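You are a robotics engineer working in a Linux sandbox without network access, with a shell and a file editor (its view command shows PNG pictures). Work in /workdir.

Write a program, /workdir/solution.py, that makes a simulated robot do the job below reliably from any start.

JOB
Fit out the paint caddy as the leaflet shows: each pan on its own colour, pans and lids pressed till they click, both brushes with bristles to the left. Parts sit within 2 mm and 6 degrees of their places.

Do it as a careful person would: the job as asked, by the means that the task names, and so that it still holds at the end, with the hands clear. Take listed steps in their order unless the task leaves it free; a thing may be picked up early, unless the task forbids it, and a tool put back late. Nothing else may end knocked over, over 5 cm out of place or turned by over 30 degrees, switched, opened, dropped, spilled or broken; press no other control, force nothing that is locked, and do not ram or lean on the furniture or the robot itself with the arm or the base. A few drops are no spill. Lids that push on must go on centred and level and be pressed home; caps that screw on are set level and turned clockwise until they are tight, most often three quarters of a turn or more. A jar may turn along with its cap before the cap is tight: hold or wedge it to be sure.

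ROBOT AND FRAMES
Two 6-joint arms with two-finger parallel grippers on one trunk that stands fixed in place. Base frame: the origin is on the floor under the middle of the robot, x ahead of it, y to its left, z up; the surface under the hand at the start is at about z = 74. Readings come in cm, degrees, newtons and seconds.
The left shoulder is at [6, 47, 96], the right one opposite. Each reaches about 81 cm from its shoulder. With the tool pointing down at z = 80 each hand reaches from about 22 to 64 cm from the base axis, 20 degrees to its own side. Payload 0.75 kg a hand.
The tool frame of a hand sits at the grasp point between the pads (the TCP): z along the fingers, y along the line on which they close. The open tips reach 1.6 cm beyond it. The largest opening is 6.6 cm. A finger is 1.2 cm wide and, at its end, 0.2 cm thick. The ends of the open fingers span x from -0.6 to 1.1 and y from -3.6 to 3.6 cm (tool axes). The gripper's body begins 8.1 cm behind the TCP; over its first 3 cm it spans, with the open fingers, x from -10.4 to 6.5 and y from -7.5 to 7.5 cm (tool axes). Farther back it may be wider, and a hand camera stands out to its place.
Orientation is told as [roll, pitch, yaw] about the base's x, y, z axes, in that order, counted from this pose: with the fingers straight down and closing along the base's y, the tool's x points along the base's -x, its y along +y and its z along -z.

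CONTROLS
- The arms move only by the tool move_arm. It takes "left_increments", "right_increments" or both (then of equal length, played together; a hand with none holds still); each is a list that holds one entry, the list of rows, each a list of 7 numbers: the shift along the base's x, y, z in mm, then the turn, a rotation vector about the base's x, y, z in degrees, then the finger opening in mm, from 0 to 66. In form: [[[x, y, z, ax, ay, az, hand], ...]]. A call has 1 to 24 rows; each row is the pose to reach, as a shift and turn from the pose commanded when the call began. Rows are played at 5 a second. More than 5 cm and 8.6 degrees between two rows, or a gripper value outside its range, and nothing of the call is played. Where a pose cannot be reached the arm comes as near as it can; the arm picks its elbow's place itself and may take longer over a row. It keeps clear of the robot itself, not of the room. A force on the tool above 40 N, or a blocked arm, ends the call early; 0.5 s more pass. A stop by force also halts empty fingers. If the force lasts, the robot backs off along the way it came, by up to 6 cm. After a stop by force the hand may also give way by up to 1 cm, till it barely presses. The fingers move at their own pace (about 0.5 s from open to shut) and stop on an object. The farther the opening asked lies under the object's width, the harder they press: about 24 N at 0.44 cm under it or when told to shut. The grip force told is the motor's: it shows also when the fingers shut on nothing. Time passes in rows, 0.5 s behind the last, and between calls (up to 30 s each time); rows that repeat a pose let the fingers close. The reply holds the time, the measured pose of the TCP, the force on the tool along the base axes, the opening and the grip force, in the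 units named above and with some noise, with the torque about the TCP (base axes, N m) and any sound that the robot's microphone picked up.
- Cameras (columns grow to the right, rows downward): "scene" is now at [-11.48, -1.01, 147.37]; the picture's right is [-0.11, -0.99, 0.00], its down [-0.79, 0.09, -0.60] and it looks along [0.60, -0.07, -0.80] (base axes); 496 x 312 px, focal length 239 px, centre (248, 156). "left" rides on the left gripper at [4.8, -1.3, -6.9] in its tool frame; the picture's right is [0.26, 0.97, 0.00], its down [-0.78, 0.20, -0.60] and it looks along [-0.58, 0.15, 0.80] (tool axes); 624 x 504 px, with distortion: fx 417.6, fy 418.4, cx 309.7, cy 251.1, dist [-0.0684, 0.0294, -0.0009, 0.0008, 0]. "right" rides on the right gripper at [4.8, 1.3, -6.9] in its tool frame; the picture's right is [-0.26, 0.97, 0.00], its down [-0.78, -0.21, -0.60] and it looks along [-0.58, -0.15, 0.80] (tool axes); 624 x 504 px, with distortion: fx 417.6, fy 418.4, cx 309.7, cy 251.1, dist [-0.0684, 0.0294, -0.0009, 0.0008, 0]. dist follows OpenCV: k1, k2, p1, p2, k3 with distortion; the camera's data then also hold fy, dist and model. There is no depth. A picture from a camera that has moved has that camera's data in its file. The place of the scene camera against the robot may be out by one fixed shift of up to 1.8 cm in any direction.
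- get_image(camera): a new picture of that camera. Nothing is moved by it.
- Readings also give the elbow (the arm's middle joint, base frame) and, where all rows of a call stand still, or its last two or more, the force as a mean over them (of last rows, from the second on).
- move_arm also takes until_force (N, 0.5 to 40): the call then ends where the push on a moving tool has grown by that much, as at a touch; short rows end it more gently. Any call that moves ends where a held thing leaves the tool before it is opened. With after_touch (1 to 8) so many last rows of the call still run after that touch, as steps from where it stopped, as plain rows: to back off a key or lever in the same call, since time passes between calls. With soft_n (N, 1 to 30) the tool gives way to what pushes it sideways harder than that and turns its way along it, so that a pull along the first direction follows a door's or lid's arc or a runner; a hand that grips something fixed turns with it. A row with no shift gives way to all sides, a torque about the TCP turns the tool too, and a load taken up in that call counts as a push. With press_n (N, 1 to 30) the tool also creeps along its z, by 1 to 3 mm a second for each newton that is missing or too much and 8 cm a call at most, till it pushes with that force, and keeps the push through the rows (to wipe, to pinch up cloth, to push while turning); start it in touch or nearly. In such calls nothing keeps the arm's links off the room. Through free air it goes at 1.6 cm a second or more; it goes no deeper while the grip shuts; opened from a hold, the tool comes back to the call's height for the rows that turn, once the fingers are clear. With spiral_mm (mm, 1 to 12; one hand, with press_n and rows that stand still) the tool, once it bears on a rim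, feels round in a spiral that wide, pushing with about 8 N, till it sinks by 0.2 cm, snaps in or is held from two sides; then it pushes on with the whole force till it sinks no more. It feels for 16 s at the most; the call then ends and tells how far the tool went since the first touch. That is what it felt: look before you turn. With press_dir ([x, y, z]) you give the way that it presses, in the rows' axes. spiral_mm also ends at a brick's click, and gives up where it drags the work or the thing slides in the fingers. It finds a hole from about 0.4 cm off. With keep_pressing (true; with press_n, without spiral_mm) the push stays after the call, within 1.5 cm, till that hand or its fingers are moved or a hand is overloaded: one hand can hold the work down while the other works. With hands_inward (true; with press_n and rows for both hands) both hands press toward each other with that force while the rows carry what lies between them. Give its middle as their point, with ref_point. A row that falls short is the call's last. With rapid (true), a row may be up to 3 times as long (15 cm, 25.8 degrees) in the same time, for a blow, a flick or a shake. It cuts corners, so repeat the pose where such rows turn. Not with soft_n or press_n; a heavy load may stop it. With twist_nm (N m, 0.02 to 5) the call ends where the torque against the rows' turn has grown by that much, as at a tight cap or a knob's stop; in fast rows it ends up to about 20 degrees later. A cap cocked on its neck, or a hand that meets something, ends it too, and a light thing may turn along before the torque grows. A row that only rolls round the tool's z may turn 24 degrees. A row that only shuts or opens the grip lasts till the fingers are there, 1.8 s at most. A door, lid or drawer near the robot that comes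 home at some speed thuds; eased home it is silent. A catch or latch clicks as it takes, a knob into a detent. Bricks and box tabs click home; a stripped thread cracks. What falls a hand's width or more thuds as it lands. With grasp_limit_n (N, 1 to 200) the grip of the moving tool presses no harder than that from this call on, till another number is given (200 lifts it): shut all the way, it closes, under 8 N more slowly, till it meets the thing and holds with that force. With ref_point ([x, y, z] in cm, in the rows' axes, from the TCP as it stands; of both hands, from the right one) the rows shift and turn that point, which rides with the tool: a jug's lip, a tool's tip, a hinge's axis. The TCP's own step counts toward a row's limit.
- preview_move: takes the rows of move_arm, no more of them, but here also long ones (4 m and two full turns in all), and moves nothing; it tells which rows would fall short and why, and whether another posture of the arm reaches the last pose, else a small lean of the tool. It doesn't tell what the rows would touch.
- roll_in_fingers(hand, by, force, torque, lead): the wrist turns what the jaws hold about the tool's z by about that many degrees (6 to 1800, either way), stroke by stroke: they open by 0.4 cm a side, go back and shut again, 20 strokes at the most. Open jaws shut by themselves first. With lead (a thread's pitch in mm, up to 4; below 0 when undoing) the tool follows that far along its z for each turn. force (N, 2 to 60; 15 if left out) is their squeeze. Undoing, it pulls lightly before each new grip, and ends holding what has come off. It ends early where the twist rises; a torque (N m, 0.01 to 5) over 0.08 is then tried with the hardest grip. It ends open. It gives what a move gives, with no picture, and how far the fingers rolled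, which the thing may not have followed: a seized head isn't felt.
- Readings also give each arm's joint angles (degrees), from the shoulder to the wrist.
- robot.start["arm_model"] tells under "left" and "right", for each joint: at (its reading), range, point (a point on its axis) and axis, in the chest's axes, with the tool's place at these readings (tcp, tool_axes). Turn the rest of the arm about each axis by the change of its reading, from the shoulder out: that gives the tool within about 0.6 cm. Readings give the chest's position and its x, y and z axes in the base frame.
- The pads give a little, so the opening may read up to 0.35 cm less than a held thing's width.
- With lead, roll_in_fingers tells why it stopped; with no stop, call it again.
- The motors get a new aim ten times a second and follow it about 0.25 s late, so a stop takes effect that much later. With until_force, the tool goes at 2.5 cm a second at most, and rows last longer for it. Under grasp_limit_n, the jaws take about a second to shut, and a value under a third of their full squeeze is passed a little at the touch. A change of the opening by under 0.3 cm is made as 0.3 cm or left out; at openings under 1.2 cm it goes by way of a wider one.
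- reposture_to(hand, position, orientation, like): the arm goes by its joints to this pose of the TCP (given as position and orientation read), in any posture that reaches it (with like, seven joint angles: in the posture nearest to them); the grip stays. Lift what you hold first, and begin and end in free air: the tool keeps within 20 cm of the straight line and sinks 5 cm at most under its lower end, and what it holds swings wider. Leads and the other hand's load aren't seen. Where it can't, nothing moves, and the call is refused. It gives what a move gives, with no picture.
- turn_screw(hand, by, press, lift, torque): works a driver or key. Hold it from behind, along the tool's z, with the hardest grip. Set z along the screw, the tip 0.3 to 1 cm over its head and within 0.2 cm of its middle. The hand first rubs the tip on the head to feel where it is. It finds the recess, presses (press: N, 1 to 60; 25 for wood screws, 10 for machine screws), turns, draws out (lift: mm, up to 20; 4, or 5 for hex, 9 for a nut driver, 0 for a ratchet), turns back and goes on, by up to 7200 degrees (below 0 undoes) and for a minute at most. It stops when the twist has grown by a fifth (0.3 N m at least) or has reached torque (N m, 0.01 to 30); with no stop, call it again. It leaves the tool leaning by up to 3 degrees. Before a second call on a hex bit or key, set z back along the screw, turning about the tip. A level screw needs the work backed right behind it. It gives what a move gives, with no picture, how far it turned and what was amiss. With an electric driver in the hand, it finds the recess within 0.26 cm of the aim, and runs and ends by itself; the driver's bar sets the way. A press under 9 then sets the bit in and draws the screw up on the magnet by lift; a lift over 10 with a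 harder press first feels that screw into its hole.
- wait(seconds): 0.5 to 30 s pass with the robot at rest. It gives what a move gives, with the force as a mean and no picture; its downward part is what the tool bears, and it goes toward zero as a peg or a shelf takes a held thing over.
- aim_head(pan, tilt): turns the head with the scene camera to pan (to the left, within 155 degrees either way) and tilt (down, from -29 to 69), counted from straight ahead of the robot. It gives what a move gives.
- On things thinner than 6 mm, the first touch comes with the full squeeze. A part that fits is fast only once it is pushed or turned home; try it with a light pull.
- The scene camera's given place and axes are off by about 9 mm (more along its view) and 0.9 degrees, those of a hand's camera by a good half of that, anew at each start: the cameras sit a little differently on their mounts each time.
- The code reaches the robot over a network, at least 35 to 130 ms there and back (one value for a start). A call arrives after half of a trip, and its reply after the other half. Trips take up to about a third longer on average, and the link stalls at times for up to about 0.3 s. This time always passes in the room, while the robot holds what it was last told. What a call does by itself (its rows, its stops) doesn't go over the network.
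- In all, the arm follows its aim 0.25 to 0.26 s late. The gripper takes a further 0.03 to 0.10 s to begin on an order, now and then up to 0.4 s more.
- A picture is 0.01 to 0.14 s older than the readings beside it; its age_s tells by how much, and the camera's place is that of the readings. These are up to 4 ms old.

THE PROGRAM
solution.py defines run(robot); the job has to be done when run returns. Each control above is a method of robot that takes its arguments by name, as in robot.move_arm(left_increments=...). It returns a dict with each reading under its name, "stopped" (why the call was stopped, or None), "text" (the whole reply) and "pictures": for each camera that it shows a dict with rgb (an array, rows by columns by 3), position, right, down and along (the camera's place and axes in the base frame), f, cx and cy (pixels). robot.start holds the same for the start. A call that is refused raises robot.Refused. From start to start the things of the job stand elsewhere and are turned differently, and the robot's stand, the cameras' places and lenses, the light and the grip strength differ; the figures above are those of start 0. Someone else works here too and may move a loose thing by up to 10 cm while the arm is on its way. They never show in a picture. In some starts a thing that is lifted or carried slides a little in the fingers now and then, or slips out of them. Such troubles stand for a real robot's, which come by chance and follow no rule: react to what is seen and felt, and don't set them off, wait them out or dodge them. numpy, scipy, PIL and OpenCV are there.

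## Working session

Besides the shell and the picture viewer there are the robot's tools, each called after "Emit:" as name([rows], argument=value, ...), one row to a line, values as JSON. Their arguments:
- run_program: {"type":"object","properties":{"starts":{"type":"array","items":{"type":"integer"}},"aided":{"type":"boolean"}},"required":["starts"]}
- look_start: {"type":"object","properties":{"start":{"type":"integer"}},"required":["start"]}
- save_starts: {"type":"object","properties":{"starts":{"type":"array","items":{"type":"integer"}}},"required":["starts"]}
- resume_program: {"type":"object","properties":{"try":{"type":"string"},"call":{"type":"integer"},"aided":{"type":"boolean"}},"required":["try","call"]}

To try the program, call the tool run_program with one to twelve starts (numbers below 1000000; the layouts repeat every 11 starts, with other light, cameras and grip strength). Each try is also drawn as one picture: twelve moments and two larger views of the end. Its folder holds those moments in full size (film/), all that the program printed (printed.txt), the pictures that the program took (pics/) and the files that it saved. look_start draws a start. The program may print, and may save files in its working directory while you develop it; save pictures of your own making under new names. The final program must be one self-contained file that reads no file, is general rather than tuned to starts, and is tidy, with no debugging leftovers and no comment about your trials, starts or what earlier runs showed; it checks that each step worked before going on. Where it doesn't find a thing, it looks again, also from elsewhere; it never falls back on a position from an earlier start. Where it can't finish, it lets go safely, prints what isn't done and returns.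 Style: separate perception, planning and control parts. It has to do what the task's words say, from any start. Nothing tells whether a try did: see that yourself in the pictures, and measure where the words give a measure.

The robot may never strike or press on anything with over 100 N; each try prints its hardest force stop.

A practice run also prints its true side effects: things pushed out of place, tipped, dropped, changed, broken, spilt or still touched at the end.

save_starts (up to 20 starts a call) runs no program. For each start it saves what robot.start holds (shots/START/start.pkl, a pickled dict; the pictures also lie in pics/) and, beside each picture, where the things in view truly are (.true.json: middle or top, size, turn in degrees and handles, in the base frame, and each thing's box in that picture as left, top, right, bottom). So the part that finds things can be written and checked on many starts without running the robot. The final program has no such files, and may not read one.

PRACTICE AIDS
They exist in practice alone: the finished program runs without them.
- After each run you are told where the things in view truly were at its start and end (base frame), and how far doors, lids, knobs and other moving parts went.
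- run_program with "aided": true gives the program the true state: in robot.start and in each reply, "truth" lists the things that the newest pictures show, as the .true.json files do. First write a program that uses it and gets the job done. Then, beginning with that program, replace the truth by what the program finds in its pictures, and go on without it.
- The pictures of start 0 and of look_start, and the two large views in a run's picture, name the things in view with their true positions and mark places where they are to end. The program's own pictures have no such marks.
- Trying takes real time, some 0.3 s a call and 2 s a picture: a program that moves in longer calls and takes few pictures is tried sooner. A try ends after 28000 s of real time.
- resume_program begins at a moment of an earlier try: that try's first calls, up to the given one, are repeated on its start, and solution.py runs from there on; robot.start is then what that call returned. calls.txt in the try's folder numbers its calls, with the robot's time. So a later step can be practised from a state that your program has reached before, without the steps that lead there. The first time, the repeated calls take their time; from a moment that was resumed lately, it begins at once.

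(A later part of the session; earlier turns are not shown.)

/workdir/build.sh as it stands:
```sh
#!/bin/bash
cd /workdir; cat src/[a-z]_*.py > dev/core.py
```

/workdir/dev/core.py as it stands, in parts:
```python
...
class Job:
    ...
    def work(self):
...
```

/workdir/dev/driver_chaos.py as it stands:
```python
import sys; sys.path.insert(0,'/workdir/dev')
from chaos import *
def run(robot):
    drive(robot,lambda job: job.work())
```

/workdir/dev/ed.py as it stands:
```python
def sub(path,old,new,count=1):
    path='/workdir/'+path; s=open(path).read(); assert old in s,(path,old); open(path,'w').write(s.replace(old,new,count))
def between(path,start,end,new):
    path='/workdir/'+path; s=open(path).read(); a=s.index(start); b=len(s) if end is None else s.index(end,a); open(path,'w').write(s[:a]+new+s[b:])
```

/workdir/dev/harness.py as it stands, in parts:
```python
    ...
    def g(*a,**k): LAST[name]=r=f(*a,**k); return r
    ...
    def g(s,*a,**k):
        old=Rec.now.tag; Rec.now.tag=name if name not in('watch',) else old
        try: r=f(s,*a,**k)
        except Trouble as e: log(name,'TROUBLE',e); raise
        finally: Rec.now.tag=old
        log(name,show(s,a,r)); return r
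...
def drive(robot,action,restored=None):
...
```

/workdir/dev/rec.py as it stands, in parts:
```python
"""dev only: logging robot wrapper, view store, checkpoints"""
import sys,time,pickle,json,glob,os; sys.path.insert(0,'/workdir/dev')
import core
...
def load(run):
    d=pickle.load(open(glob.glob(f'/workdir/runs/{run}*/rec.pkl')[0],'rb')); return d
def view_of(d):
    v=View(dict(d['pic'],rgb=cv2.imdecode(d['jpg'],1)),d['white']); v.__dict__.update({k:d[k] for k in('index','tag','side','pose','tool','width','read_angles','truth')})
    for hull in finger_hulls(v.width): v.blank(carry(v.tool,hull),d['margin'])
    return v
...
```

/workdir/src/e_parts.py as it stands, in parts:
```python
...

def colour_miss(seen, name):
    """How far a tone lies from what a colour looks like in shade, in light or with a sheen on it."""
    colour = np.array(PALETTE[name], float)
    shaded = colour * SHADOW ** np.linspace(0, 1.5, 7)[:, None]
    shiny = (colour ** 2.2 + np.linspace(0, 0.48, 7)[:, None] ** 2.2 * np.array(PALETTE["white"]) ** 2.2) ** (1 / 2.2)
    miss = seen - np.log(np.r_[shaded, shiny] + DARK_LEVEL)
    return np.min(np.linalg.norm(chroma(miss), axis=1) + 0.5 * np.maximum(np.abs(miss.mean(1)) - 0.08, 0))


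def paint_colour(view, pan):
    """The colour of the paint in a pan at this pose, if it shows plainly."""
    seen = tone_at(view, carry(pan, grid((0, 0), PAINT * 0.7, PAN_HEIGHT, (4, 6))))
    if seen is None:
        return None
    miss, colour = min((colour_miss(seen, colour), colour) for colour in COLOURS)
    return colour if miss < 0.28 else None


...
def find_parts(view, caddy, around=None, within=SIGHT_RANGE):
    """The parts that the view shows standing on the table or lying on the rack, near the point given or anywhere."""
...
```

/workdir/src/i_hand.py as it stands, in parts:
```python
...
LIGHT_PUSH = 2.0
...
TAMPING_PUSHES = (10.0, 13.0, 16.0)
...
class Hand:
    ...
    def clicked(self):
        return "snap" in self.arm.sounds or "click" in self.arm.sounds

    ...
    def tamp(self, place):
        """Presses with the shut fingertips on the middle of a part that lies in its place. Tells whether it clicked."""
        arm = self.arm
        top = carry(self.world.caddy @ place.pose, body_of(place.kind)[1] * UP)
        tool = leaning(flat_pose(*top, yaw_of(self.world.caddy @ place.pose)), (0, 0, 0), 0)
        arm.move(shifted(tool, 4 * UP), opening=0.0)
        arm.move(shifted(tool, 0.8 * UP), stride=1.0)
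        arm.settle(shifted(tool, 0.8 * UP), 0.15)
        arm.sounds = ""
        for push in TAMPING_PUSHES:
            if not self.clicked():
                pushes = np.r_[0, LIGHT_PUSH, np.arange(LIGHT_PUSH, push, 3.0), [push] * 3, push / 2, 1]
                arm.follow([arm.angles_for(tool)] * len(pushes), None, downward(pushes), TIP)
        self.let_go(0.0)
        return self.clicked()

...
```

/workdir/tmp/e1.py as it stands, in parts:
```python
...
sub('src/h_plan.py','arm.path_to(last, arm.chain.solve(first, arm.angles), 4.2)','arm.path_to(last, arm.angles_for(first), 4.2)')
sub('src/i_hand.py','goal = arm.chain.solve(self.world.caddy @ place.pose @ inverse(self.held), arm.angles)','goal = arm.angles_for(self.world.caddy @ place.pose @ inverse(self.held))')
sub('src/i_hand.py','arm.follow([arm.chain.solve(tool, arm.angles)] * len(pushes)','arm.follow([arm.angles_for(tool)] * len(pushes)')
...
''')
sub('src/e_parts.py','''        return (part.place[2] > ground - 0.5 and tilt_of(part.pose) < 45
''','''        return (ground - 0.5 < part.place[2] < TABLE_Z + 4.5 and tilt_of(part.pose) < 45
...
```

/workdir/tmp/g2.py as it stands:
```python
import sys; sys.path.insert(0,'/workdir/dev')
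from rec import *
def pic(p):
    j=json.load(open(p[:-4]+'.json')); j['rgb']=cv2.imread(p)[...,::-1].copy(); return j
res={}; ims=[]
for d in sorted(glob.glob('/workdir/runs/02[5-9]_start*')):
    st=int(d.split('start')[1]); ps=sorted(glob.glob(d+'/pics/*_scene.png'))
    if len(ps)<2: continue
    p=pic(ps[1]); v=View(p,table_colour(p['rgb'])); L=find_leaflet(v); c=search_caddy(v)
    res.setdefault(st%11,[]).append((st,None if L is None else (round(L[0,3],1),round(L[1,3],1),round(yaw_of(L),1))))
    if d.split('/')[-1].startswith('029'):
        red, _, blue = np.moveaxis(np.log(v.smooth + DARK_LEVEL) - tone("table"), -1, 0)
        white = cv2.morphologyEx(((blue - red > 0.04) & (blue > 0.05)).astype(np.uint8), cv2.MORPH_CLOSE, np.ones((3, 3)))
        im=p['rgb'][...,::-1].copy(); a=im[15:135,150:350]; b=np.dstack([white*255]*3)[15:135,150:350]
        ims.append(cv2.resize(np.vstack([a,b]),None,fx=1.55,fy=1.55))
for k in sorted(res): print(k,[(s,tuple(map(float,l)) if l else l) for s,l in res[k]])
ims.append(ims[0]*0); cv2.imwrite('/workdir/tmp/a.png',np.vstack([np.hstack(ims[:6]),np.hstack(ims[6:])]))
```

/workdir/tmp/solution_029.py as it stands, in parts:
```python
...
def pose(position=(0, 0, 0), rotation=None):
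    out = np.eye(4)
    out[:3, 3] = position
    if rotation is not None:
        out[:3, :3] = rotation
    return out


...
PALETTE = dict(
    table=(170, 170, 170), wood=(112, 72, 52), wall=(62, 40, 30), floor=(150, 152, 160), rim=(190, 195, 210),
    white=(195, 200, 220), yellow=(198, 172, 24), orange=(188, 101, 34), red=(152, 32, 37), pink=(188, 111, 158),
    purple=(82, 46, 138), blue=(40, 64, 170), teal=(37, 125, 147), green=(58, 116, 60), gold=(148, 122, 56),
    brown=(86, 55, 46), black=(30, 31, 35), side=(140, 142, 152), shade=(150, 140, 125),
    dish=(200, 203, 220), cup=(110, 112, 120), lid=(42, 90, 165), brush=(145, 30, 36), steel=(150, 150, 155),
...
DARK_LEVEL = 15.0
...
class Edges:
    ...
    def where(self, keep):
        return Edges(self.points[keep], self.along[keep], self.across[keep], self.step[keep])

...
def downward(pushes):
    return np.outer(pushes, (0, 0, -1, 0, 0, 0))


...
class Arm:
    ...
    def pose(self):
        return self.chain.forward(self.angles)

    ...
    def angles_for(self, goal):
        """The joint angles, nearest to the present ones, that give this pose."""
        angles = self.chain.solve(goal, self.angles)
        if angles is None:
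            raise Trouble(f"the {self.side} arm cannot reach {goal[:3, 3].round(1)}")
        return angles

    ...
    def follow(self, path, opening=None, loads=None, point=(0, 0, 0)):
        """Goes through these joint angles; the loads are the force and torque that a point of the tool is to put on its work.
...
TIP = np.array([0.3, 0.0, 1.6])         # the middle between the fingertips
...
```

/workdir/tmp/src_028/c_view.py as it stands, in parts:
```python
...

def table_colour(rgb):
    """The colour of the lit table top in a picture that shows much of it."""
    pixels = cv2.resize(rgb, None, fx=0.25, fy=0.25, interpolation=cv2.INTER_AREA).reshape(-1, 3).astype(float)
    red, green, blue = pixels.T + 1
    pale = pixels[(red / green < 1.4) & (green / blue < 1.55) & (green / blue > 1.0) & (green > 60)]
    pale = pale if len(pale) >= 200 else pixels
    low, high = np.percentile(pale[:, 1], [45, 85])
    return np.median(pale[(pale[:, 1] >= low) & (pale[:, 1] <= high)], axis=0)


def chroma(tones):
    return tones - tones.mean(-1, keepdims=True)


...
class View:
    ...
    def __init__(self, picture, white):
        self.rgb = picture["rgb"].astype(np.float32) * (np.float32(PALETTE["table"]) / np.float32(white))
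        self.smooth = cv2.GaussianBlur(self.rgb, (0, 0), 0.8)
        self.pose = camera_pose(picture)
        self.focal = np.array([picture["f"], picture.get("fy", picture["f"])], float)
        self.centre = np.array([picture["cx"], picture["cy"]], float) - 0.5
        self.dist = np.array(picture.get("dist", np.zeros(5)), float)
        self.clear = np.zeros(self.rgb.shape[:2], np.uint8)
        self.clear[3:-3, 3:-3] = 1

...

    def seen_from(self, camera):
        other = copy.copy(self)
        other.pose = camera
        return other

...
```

View /workdir/tmp/a.png

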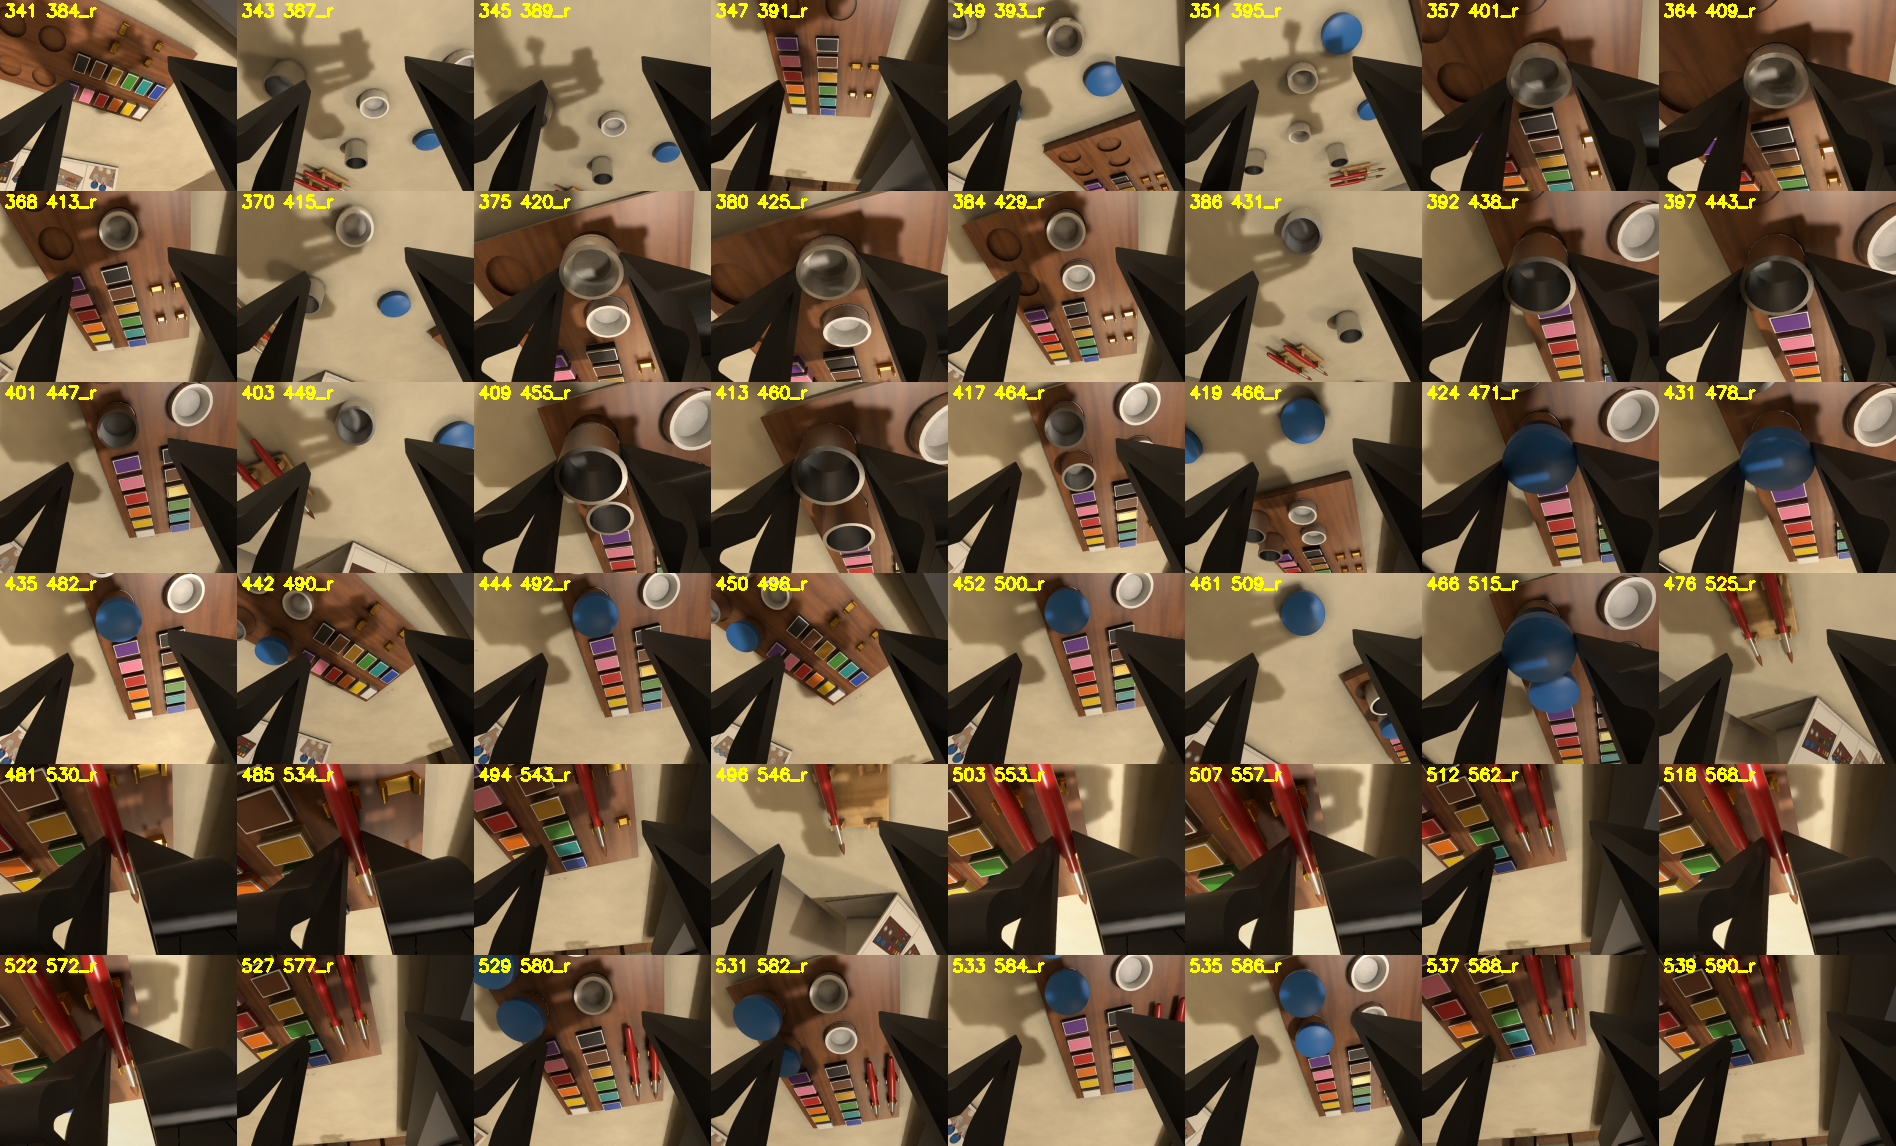

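```bash
cd /workdir; grep -h "did not close\|left the tool" runs/02[5-7]*/printed.txt | cut -c1-90 | sort | uniq -c; cat > tmp/e4.py <<'EOF'
import sys; sys.path.insert(0,'/workdir/dev')
from ed import sub, between
between('src/c_view.py','def table_colour(rgb):','def chroma(tones):','''CLIPPED = 250       # the level from which a pixel tells only that there is at least so much light


def table_colour(rgb):
    """The colour of the lit table top in a picture that shows much of it; where that clips, what it would be."""
    pixels = cv2.resize(rgb, None, fx=0.25, fy=0.25, interpolation=cv2.INTER_AREA).reshape(-1, 3).astype(float)
    red, green, blue = pixels.T + 1
    pale = pixels[(red / green < 1.4) & (green / blue < 1.55) & ((green > blue) | (blue > CLIPPED)) & (green > 45)]
    pale = pale if len(pale) >= 200 else pixels
    lit, unclipped = ranked(pale, 45, 85), pale[pale.max(1) < CLIPPED]
    if lit.max() < CLIPPED or not len(unclipped):
        return lit
    tint = ranked(unclipped, 85, 100)
    return tint * lit[2] / tint[2]


def ranked(pixels, low, high):
    """The middling colour of the pixels whose brightness ranks between these percentiles."""
    order = np.argsort(pixels.sum(1))
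    return np.median(pixels[order[len(order) * low // 100:len(order) * high // 100 + 1]], axis=0)


''')
sub('src/c_view.py','''        self.rgb = picture["rgb"].astype(np.float32) * (np.float32(PALETTE["table"]) / np.float32(white))
''','''        gain = np.float32(PALETTE["table"]) / np.float32(white)
        self.ceiling = gain * (CLIPPED if max(white) > CLIPPED else np.inf)
        self.rgb = self.shown(picture["rgb"].astype(np.float32) * gain)
''')
sub('src/c_view.py','''    def seen_from(self, camera):
''','''    def shown(self, colours):
        """What an overexposed view makes of these colours: a channel that clips counts as bright as the brightest."""
        cut = np.minimum(colours, self.ceiling)
        return np.where(colours >= self.ceiling, cut.max(-1, keepdims=True), cut)

    def seen_from(self, camera):
''')
sub('src/e_parts.py','def colour_miss(seen, name):','def colour_miss(view, seen, name):')
sub('src/e_parts.py','np.log(np.r_[shaded, shiny] + DARK_LEVEL)','np.log(view.shown(np.r_[shaded, shiny]) + DARK_LEVEL)')
sub('src/e_parts.py','colour_miss(seen, colour)','colour_miss(view, seen, colour)')
sub('src/i_hand.py','''        for push in TAMPING_PUSHES:
            if not self.clicked():
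                pushes = np.r_[0, LIGHT_PUSH, np.arange(LIGHT_PUSH, push, 3.0), [push] * 3, push / 2, 1]
                arm.follow([arm.angles_for(tool)] * len(pushes), None, downward(pushes), TIP)
''','''        with suppress(Trouble):     # a stop by force ends the pushing
            for push in TAMPING_PUSHES:
                if not self.clicked():
                    pushes = np.r_[0, LIGHT_PUSH, np.arange(LIGHT_PUSH, push, 3.0), [push] * 3, push / 2, 1]
                    arm.follow([arm.angles_for(tool)] * len(pushes), None, downward(pushes), TIP)
''')
EOF
python3 tmp/e4.py; ./build.sh; cat > tmp/g5.py <<'EOF'
import sys; sys.path.insert(0,'/workdir/dev')
from rec import *
import importlib.util
sp=importlib.util.spec_from_file_location('old','/workdir/tmp/solution_029.py'); old=importlib.util.module_from_spec(sp); sys.modules['old']=old; sp.loader.exec_module(old)
D=[]
for dd in sorted(glob.glob('/workdir/runs/02[5-9]_start*')+glob.glob('/workdir/shots/*')):
    for s in('left','right','scene'):
        im=cv2.imread(dd+f'/pics/000_{s}.png')[...,::-1].copy(); a,b=old.table_colour(im),table_colour(im)
        if np.abs(a-b).max()>2: print(dd,s,a,b)
        if s!='scene' and a.max()<250: D.append([table_colour(np.clip(im*g,0,255).astype(np.uint8))/g/a for g in(0.5,1.5,1.9)])
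print(np.percentile(np.array(D),[2,50,98],axis=0))
d=load('030_start61'); W=table_colour(cv2.imread('/workdir/runs/030_start61/pics/000_right.png')[...,::-1].copy())
n,job=pickle.load(open('/workdir/runs/030_start61/ck_home.pkl','rb'))
for v in d['views']:
    if v['side']=='right' and v['tag'] in('close_look','inspect') and v['index']>330:
        res=[]
        for w in (np.array([249.,249,240]),W):
            V=view_of(dict(v,white=w)); c=V.tool@pose((0,0,9)); res.append([f'{p.kind} {p.share:.2f}' for p in find_parts(V,job.world.caddy,c[:3,3],12)])
        print(v['index'],*res)
EOF
python3 tmp/g5.py 2>&1 | grep -v Deprec
```

```text
      1 Trying again: the fingers did not close on the yellow
      1 Trying again: the left arm was stopped in row 16 (left hand): the held thing left the tool
      1 Trying again: the left arm was stopped in row 19 (left hand): the held thing left the tool
      1 Trying again: the left arm was stopped in row 6 (left hand): the held thing left the tool;
      1 Trying again: the right arm was stopped in row 11 (right hand): the held thing left the to
      1 Trying again: the right arm was stopped in row 16 (right hand): the held thing left the to
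      1 Trying again: the right arm was stopped in row 4 (right hand): the held thing left the too
  n,job=pickle.load(open('/workdir/runs/030_start61/ck_home.pkl','rb'))
/workdir/runs/025_start36 scene [169. 149. 122.] [148. 128. 102.]
/workdir/runs/025_start41 scene [173. 155. 121.] [156. 137. 105.]
/workdir/runs/026_start44 scene [163. 145. 115.] [155. 135. 105.]
/workdir/runs/027_start45 scene [181.  156.  121.5] [172. 147. 112.]
/workdir/runs/027_start46 scene [163. 145. 114.] [146. 126.  96.]
/workdir/runs/027_start47 scene [162. 142. 112.] [159. 138. 109.]
/workdir/runs/027_start48 scene [160. 137. 107.] [150. 129.  99.]
/workdir/runs/027_start49 scene [161. 146. 123.] [151. 135. 111.]
/workdir/runs/027_start50 scene [159. 141. 114.] [155. 137. 110.]
/workdir/runs/027_start51 scene [176. 156. 119.] [157. 135. 102.]
/workdir/runs/027_start52 scene [176. 161. 137.] [170. 155. 129.]
/workdir/runs/027_start53 scene [198. 174. 138.] [191. 163. 127.]
/workdir/runs/027_start54 scene [146. 130. 104.] [134. 117.  90.]
/workdir/runs/027_start55 scene [172. 149. 114.] [164. 141. 107.]
/workdir/runs/028_start0 scene [170. 149. 116.] [162. 141. 109.]
/workdir/runs/028_start1 scene [160. 153. 129.] [156. 146. 125.]
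/workdir/runs/028_start2 scene [134. 122.  94.] [117. 103.  78.]
/workdir/runs/028_start5 scene [173. 161. 132.] [158. 144. 114.]
/workdir/runs/029_start56 scene [166. 147. 119.] [162. 143. 115.]
/workdir/runs/029_start57 scene [146. 126. 100.] [136. 114.  89.]
/workdir/runs/029_start58 scene [184. 162. 126.] [179. 154. 118.]
/workdir/runs/029_start60 scene [166. 143. 114.] [158. 135. 105.]
/workdir/runs/029_start61 right [255. 254. 240.] [307.94 284.45 244.  ]
/workdir/runs/029_start61 scene [152. 139. 117.] [149. 136. 114.]
/workdir/runs/029_start62 scene [154. 139. 114.] [147.5 132.  107. ]
/workdir/runs/029_start63 scene [148. 143. 122.] [144. 138. 116.]
/workdir/runs/029_start64 scene [179. 157. 122.] [173. 151. 115.]
/workdir/runs/029_start65 scene [170. 151. 125.] [165. 147. 121.]
/workdir/runs/029_start66 scene [188. 163. 126.] [173. 148. 112.]
/workdir/shots/0 scene [170. 149. 116.] [162. 141. 109.]
/workdir/shots/1 scene [160. 153. 129.] [156. 146. 125.]
/workdir/shots/10 scene [152. 133. 106.] [147. 129. 102.]
/workdir/shots/11 scene [154. 140. 116.] [150. 136. 112.]
/workdir/shots/12 scene [157. 138. 112.] [151. 131. 105.]
/workdir/shots/13 scene [153. 137. 107.] [150. 134. 104.]
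/workdir/shots/14 scene [174. 155. 123.] [169. 149. 117.]
/workdir/shots/15 scene [170. 151. 118.] [159. 139. 106.]
/workdir/shots/16 scene [149. 131. 108.] [133. 111.  88.]
/workdir/shots/17 scene [166. 151. 121.] [163. 147. 117.]
/workdir/shots/18 scene [173. 154. 122.] [162. 142. 110.]
/workdir/shots/19 scene [151. 133. 109.] [131. 110.  88.]
/workdir/shots/2 scene [134. 122.  94.] [117. 103.  78.]
/workdir/shots/20 scene [170. 156. 129.] [161. 147. 122.]
/workdir/shots/21 scene [170. 150. 115.] [164. 145. 110.]
/workdir/shots/22 scene [167. 150. 119.] [150. 130. 100.]
/workdir/shots/23 scene [191. 160. 123.] [180. 150. 113.]
/workdir/shots/24 scene [174. 144. 111.] [167. 138. 105.]
/workdir/shots/25 scene [150. 131. 104.] [147. 128. 102.]
/workdir/shots/26 scene [160. 140. 109.] [154. 132. 100.]
/workdir/shots/27 scene [160. 146. 116.] [154. 139. 110.]
/workdir/shots/28 scene [177. 160. 130.] [172.  155.  123.5]
/workdir/shots/29 scene [162. 139. 109.] [142. 115.  86.]
/workdir/shots/3 scene [153. 138. 111.] [140. 124.  98.]
/workdir/shots/30 scene [175. 156. 126.] [171. 152. 120.]
/workdir/shots/4 scene [153. 133. 107.] [148. 128. 102.]
/workdir/shots/5 scene [173. 161. 132.] [158. 144. 114.]
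/workdir/shots/6 scene [165. 154. 124.] [155. 143. 114.]
/workdir/shots/8 scene [174. 153. 122.] [163. 141. 110.]
/workdir/shots/9 scene [182. 170. 143.] [163.  148.  119.5]
[[[0.99 0.99 0.99]
  [0.96 0.97 0.96]
  [0.89 0.89 0.88]]

 [[1.   1.   1.01]
  [1.   0.99 0.99]
  [0.99 0.96 0.97]]

 [[1.02 1.03 1.03]
  [1.02 1.01 1.  ]
  [1.04 1.   0.99]]]
349 [] []
351 [] ['dish 0.70']
380 ['cup 0.82'] ['cup 0.80']
382 ['dish 0.59'] ['dish 0.69']
400 ['brush 0.94', 'dish 0.68'] ['brush 0.94', 'dish 0.68']
410 [] []
412 ['dish 0.67'] ['dish 0.80']
428 ['cup 0.76'] ['cup 0.81']
430 ['cup 0.88'] ['cup 0.88']
449 ['cup 0.85'] ['cup 0.88']
460 ['cup 0.87'] ['cup 0.87']
489 ['cup 0.86'] ['cup 0.91']
522 ['cup 0.85'] ['cup 0.87']
551 ['cup 0.90'] ['cup 0.91']
570 ['lid 0.94', 'lid 0.73'] ['lid 0.96', 'lid 0.71']
584 ['lid 0.73'] ['lid 0.73']
586 ['lid 0.94'] ['lid 0.94']
607 [] []
713 ['lid 0.80'] ['lid 0.80']
715 ['lid 0.98'] ['lid 0.96']
736 ['lid 0.71'] ['lid 0.70']
752 ['brush 0.98', 'brush 0.87'] ['brush 0.98', 'brush 0.87']
796 ['brush 0.92'] ['brush 0.92']
```

```bash
cd /workdir; cat > tmp/e5.py <<'EOF'
import sys; sys.path.insert(0,'/workdir/dev')
from ed import sub, between
sub('src/c_view.py','''    pale = pixels[(red / green < 1.4) & (green / blue < 1.55) & ((green > blue) | (blue > CLIPPED)) & (green > 45)]
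''','''    bright = green > 0.35 * np.percentile(green, 95)
    pale = pixels[bright & (red / green < 1.4) & (green / blue < 1.55) & ((green > blue) | (blue > CLIPPED))]
''')
EOF
python3 tmp/e5.py; ./build.sh; python3 tmp/g5.py 2>&1 | grep -v Deprec | head -40 | cut -c1-100; python3 tmp/g2.py
```

```text
  n,job=pickle.load(open('/workdir/runs/030_start61/ck_home.pkl','rb'))
/workdir/runs/025_start36 scene [169. 149. 122.] [172. 152. 125.]
/workdir/runs/025_start41 scene [173. 155. 121.] [176. 158. 124.]
/workdir/runs/027_start51 scene [176. 156. 119.] [188. 170. 131.]
/workdir/runs/027_start53 scene [198. 174. 138.] [218. 194. 159.]
/workdir/runs/027_start54 scene [146. 130. 104.] [141. 124.  98.]
/workdir/runs/028_start2 scene [134. 122.  94.] [121. 107.  81.]
/workdir/runs/028_start5 scene [173. 161. 132.] [176. 164. 136.]
/workdir/runs/029_start57 scene [146. 126. 100.] [165. 146. 117.]
/workdir/runs/029_start58 scene [184. 162. 126.] [189. 166. 132.]
/workdir/runs/029_start61 right [255. 254. 240.] [307.11 285.53 250.  ]
/workdir/runs/029_start64 scene [179. 157. 122.] [182. 160. 125.]
/workdir/runs/029_start66 scene [188. 163. 126.] [197. 173. 138.]
/workdir/shots/16 scene [149. 131. 108.] [144. 125. 102.]
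/workdir/shots/18 scene [173. 154. 122.] [177. 157. 125.]
/workdir/shots/2 scene [134. 122.  94.] [121. 107.  81.]
/workdir/shots/28 scene [177. 160. 130.] [179. 163. 134.]
/workdir/shots/30 scene [175. 156. 126.] [177. 159. 128.]
/workdir/shots/5 scene [173. 161. 132.] [176. 164. 136.]
/workdir/shots/8 scene [174. 153. 122.] [177. 156. 125.]
/workdir/shots/9 scene [182. 170. 143.] [192. 181. 151.]
[[[0.99 0.99 0.99]
  [0.96 0.97 0.99]
  [0.76 0.79 0.88]]

 [[1.   0.99 1.  ]
  [1.   1.   1.  ]
  [0.93 0.94 0.99]]

 [[1.01 1.01 1.01]
  [1.02 1.02 1.01]
  [1.01 1.01 1.  ]]]
349 [] []
351 [] ['dish 0.72']
380 ['cup 0.82'] ['cup 0.82']
382 ['dish 0.59'] ['dish 0.65']
400 ['brush 0.94', 'dish 0.68'] ['brush 0.94', 'dish 0.79']
410 [] []
412 ['dish 0.67'] ['dish 0.79']
428 ['cup 0.76'] ['cup 0.80']
0 [(44, (70.8, 5.8, -2.1)), (55, (67.7, 7.1, -0.9)), (0, (68.4, 7.6, -0.9)), (66, (71.4, 8.7, -1.0))]
1 [(45, (72.1, 1.9, -1.2)), (1, (69.4, -0.2, 0.8)), (56, (71.4, 2.5, 1.1))]
2 [(46, (75.2, 12.3, -2.8)), (2, (79.4, 12.0, -3.2)), (57, (75.5, 11.2, -1.2))]
3 [(36, (70.5, 15.4, 2.1)), (47, (68.6, 16.7, 3.1)), (58, (71.3, 18.5, 1.0))]
4 [(48, (74.9, 9.3, 1.0)), (59, (75.7, 11.4, -0.8))]
5 [(49, (68.5, 9.6, -3.0)), (5, (69.6, 8.9, -1.1)), (60, (64.5, 9.0, -1.1))]
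6 [(50, (74.6, 5.7, -0.9)), (61, (75.1, 6.9, -2.2))]
7 [(51, (76.3, -4.5, -0.0)), (62, (76.4, -4.0, 0.0))]
8 [(41, (70.0, 10.9, 4.3)), (52, (76.8, 12.1, 4.7)), (63, (72.5, 12.0, 4.3))]
9 [(53, (65.3, 6.9, 3.8)), (64, (65.4, 6.0, 4.0))]
10 [(54, (74.0, 2.1, 3.1)), (65, (70.7, 0.1, 1.6))]
```

```bash
cd /workdir; cat > tmp/e5.py <<'EOF'
import sys; sys.path.insert(0,'/workdir/dev')
from ed import sub, between
between('src/c_view.py','    bright = green > 0.35','def ranked(','''    warm = (red / green < 1.4) & (green / blue < 1.55) & (green > 60)
    pale = pixels[warm & ((green > blue) | (blue > CLIPPED))]
    lit = ranked(pale if len(pale) >= 200 else pixels, 45, 85)
    unclipped = pixels[warm & (green / blue > 1.12) & (red < CLIPPED)]
    if lit.max() < CLIPPED or not len(unclipped):
        return lit
    tint = ranked(unclipped, 85, 100)
    return tint * lit[2] / tint[2]


''')
EOF
python3 tmp/e5.py; ./build.sh; python3 tmp/g5.py 2>&1 | grep -v Deprec | head -20 | cut -c1-100
cat > dev/driver_gain.py <<'EOF'
import sys; sys.path.insert(0,'/workdir/dev')
from harness import *
import os,re
PLAN={100:dict(left=1.9),101:dict(left=1.9),102:dict(left=1.6),103:dict(right=1.9),104:dict(scene=1.9),105:dict(left=.5,right=.5,scene=.5)}
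class Gain:
    def __init__(s,r,g): s.r=r; s.g=g; s.Refused=r.Refused; s.start=s.fix(r.start)
    def fix(s,o):
        for k,p in (o.get('pictures') or {}).items():
            if k in s.g: p['rgb']=np.clip(p['rgb']*s.g[k],0,255).astype(np.uint8)
        return o
    def __getattr__(s,n):
        if n.startswith('__'): raise AttributeError(n)
        return lambda **kw: s.fix(getattr(s.r,n)(**kw))
def run(robot):
    m=re.search(r'start(\d+)',os.getcwd()); g=PLAN.get(int(m.group(1)),{}) if m else {}
    print('gain',g,'' if m else os.getcwd())
    def act(job):
        with suppress(OutOfTime): job.work()
    drive(Gain(robot,g),act)
EOF
grep -n "getcwd\|start" dev/driver_chaos.py dev/chaos.py | head
```

```text
  n,job=pickle.load(open('/workdir/runs/030_start61/ck_home.pkl','rb'))
/workdir/runs/029_start61 right [255. 254. 240.] [319.49 291.3  247.  ]
[[[1.   1.   1.  ]
  [0.99 0.99 0.99]
  [0.95 0.91 0.88]]

 [[1.02 1.02 1.02]
  [1.01 1.   1.  ]
  [1.02 0.99 0.99]]

 [[1.06 1.05 1.06]
  [1.05 1.03 1.  ]
  [1.09 1.03 1.  ]]]
349 [] []
351 [] ['dish 0.73']
380 ['cup 0.82'] ['cup 0.82']
382 ['dish 0.59'] ['dish 0.68']
400 ['brush 0.94', 'dish 0.68'] ['brush 0.94', 'dish 0.68']
410 [] []
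412 ['dish 0.67'] []
```

```bash
cd /workdir; sed -i 's/tint = ranked(unclipped, 85, 100)/tint = ranked(unclipped, 95, 100)/' src/c_view.py; ./build.sh; python3 tmp/g5.py 2>&1 | grep -v Deprec | head -22 | cut -c1-100
python3 - <<'EOF'
import sys; sys.path.insert(0,'/workdir/dev')
from ed import sub, between
between('dev/driver_gain.py','PLAN=','class Gain','PLAN=[dict(left=1.9),dict(left=1.7),dict(right=1.9),dict(scene=1.9)]\n')
between('dev/driver_gain.py','    m=re.search','    def act(job)','''    for k in range(99):
        try: os.mkdir(f'/workdir/tmp/tickets/{k}'); break
        except FileExistsError: pass
    g=PLAN[k] if k<len(PLAN) else {}
    if g: print('gain',g)
''')
EOF
rm -rf tmp/tickets; mkdir -p tmp/tickets; chmod 777 tmp/tickets; cp dev/driver_gain.py solution.py
```

```text
  n,job=pickle.load(open('/workdir/runs/030_start61/ck_home.pkl','rb'))
/workdir/runs/029_start61 right [255. 254. 240.] [307.49 286.7  247.  ]
[[[1.   1.   1.  ]
  [0.87 0.9  0.99]
  [0.84 0.87 0.88]]

 [[1.02 1.02 1.02]
  [1.   1.   1.  ]
  [0.95 0.96 0.99]]

 [[1.06 1.05 1.06]
  [1.03 1.02 1.  ]
  [1.03 1.01 1.  ]]]
349 [] []
351 [] ['dish 0.72']
380 ['cup 0.82'] ['cup 0.82']
382 ['dish 0.59'] ['dish 0.66']
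400 ['brush 0.94', 'dish 0.68'] ['brush 0.94', 'dish 0.69']
410 [] []
412 ['dish 0.67'] ['dish 0.78']
428 ['cup 0.76'] ['cup 0.80']
430 ['cup 0.88'] ['cup 0.88']
```

```bash
cd /workdir; sed -i 's/tint = ranked(unclipped, 95, 100)/tint = ranked(unclipped, 90, 100)/' src/c_view.py; ./build.sh; python3 tmp/g5.py 2>&1 | grep -v Deprec | head -20 | cut -c1-100; cat solution.py | head -5
```

```text
  n,job=pickle.load(open('/workdir/runs/030_start61/ck_home.pkl','rb'))
/workdir/runs/029_start61 right [255. 254. 240.] [313.3 288.6 247. ]
[[[1.   1.   1.  ]
  [0.98 0.99 0.99]
  [0.92 0.9  0.88]]

 [[1.02 1.02 1.02]
  [1.   1.   1.  ]
  [1.   0.98 0.99]]

 [[1.06 1.05 1.06]
  [1.04 1.03 1.  ]
  [1.05 1.02 1.  ]]]
349 [] []
351 [] ['dish 0.70']
380 ['cup 0.82'] ['cup 0.80']
382 ['dish 0.59'] ['dish 0.66']
400 ['brush 0.94', 'dish 0.68'] ['brush 0.94', 'dish 0.68']
410 [] []
412 ['dish 0.67'] ['dish 0.80']
import sys; sys.path.insert(0,'/workdir/dev')
from harness import *
import os,re
PLAN=[dict(left=1.9),dict(left=1.7),dict(right=1.9),dict(scene=1.9)]
class Gain:
```

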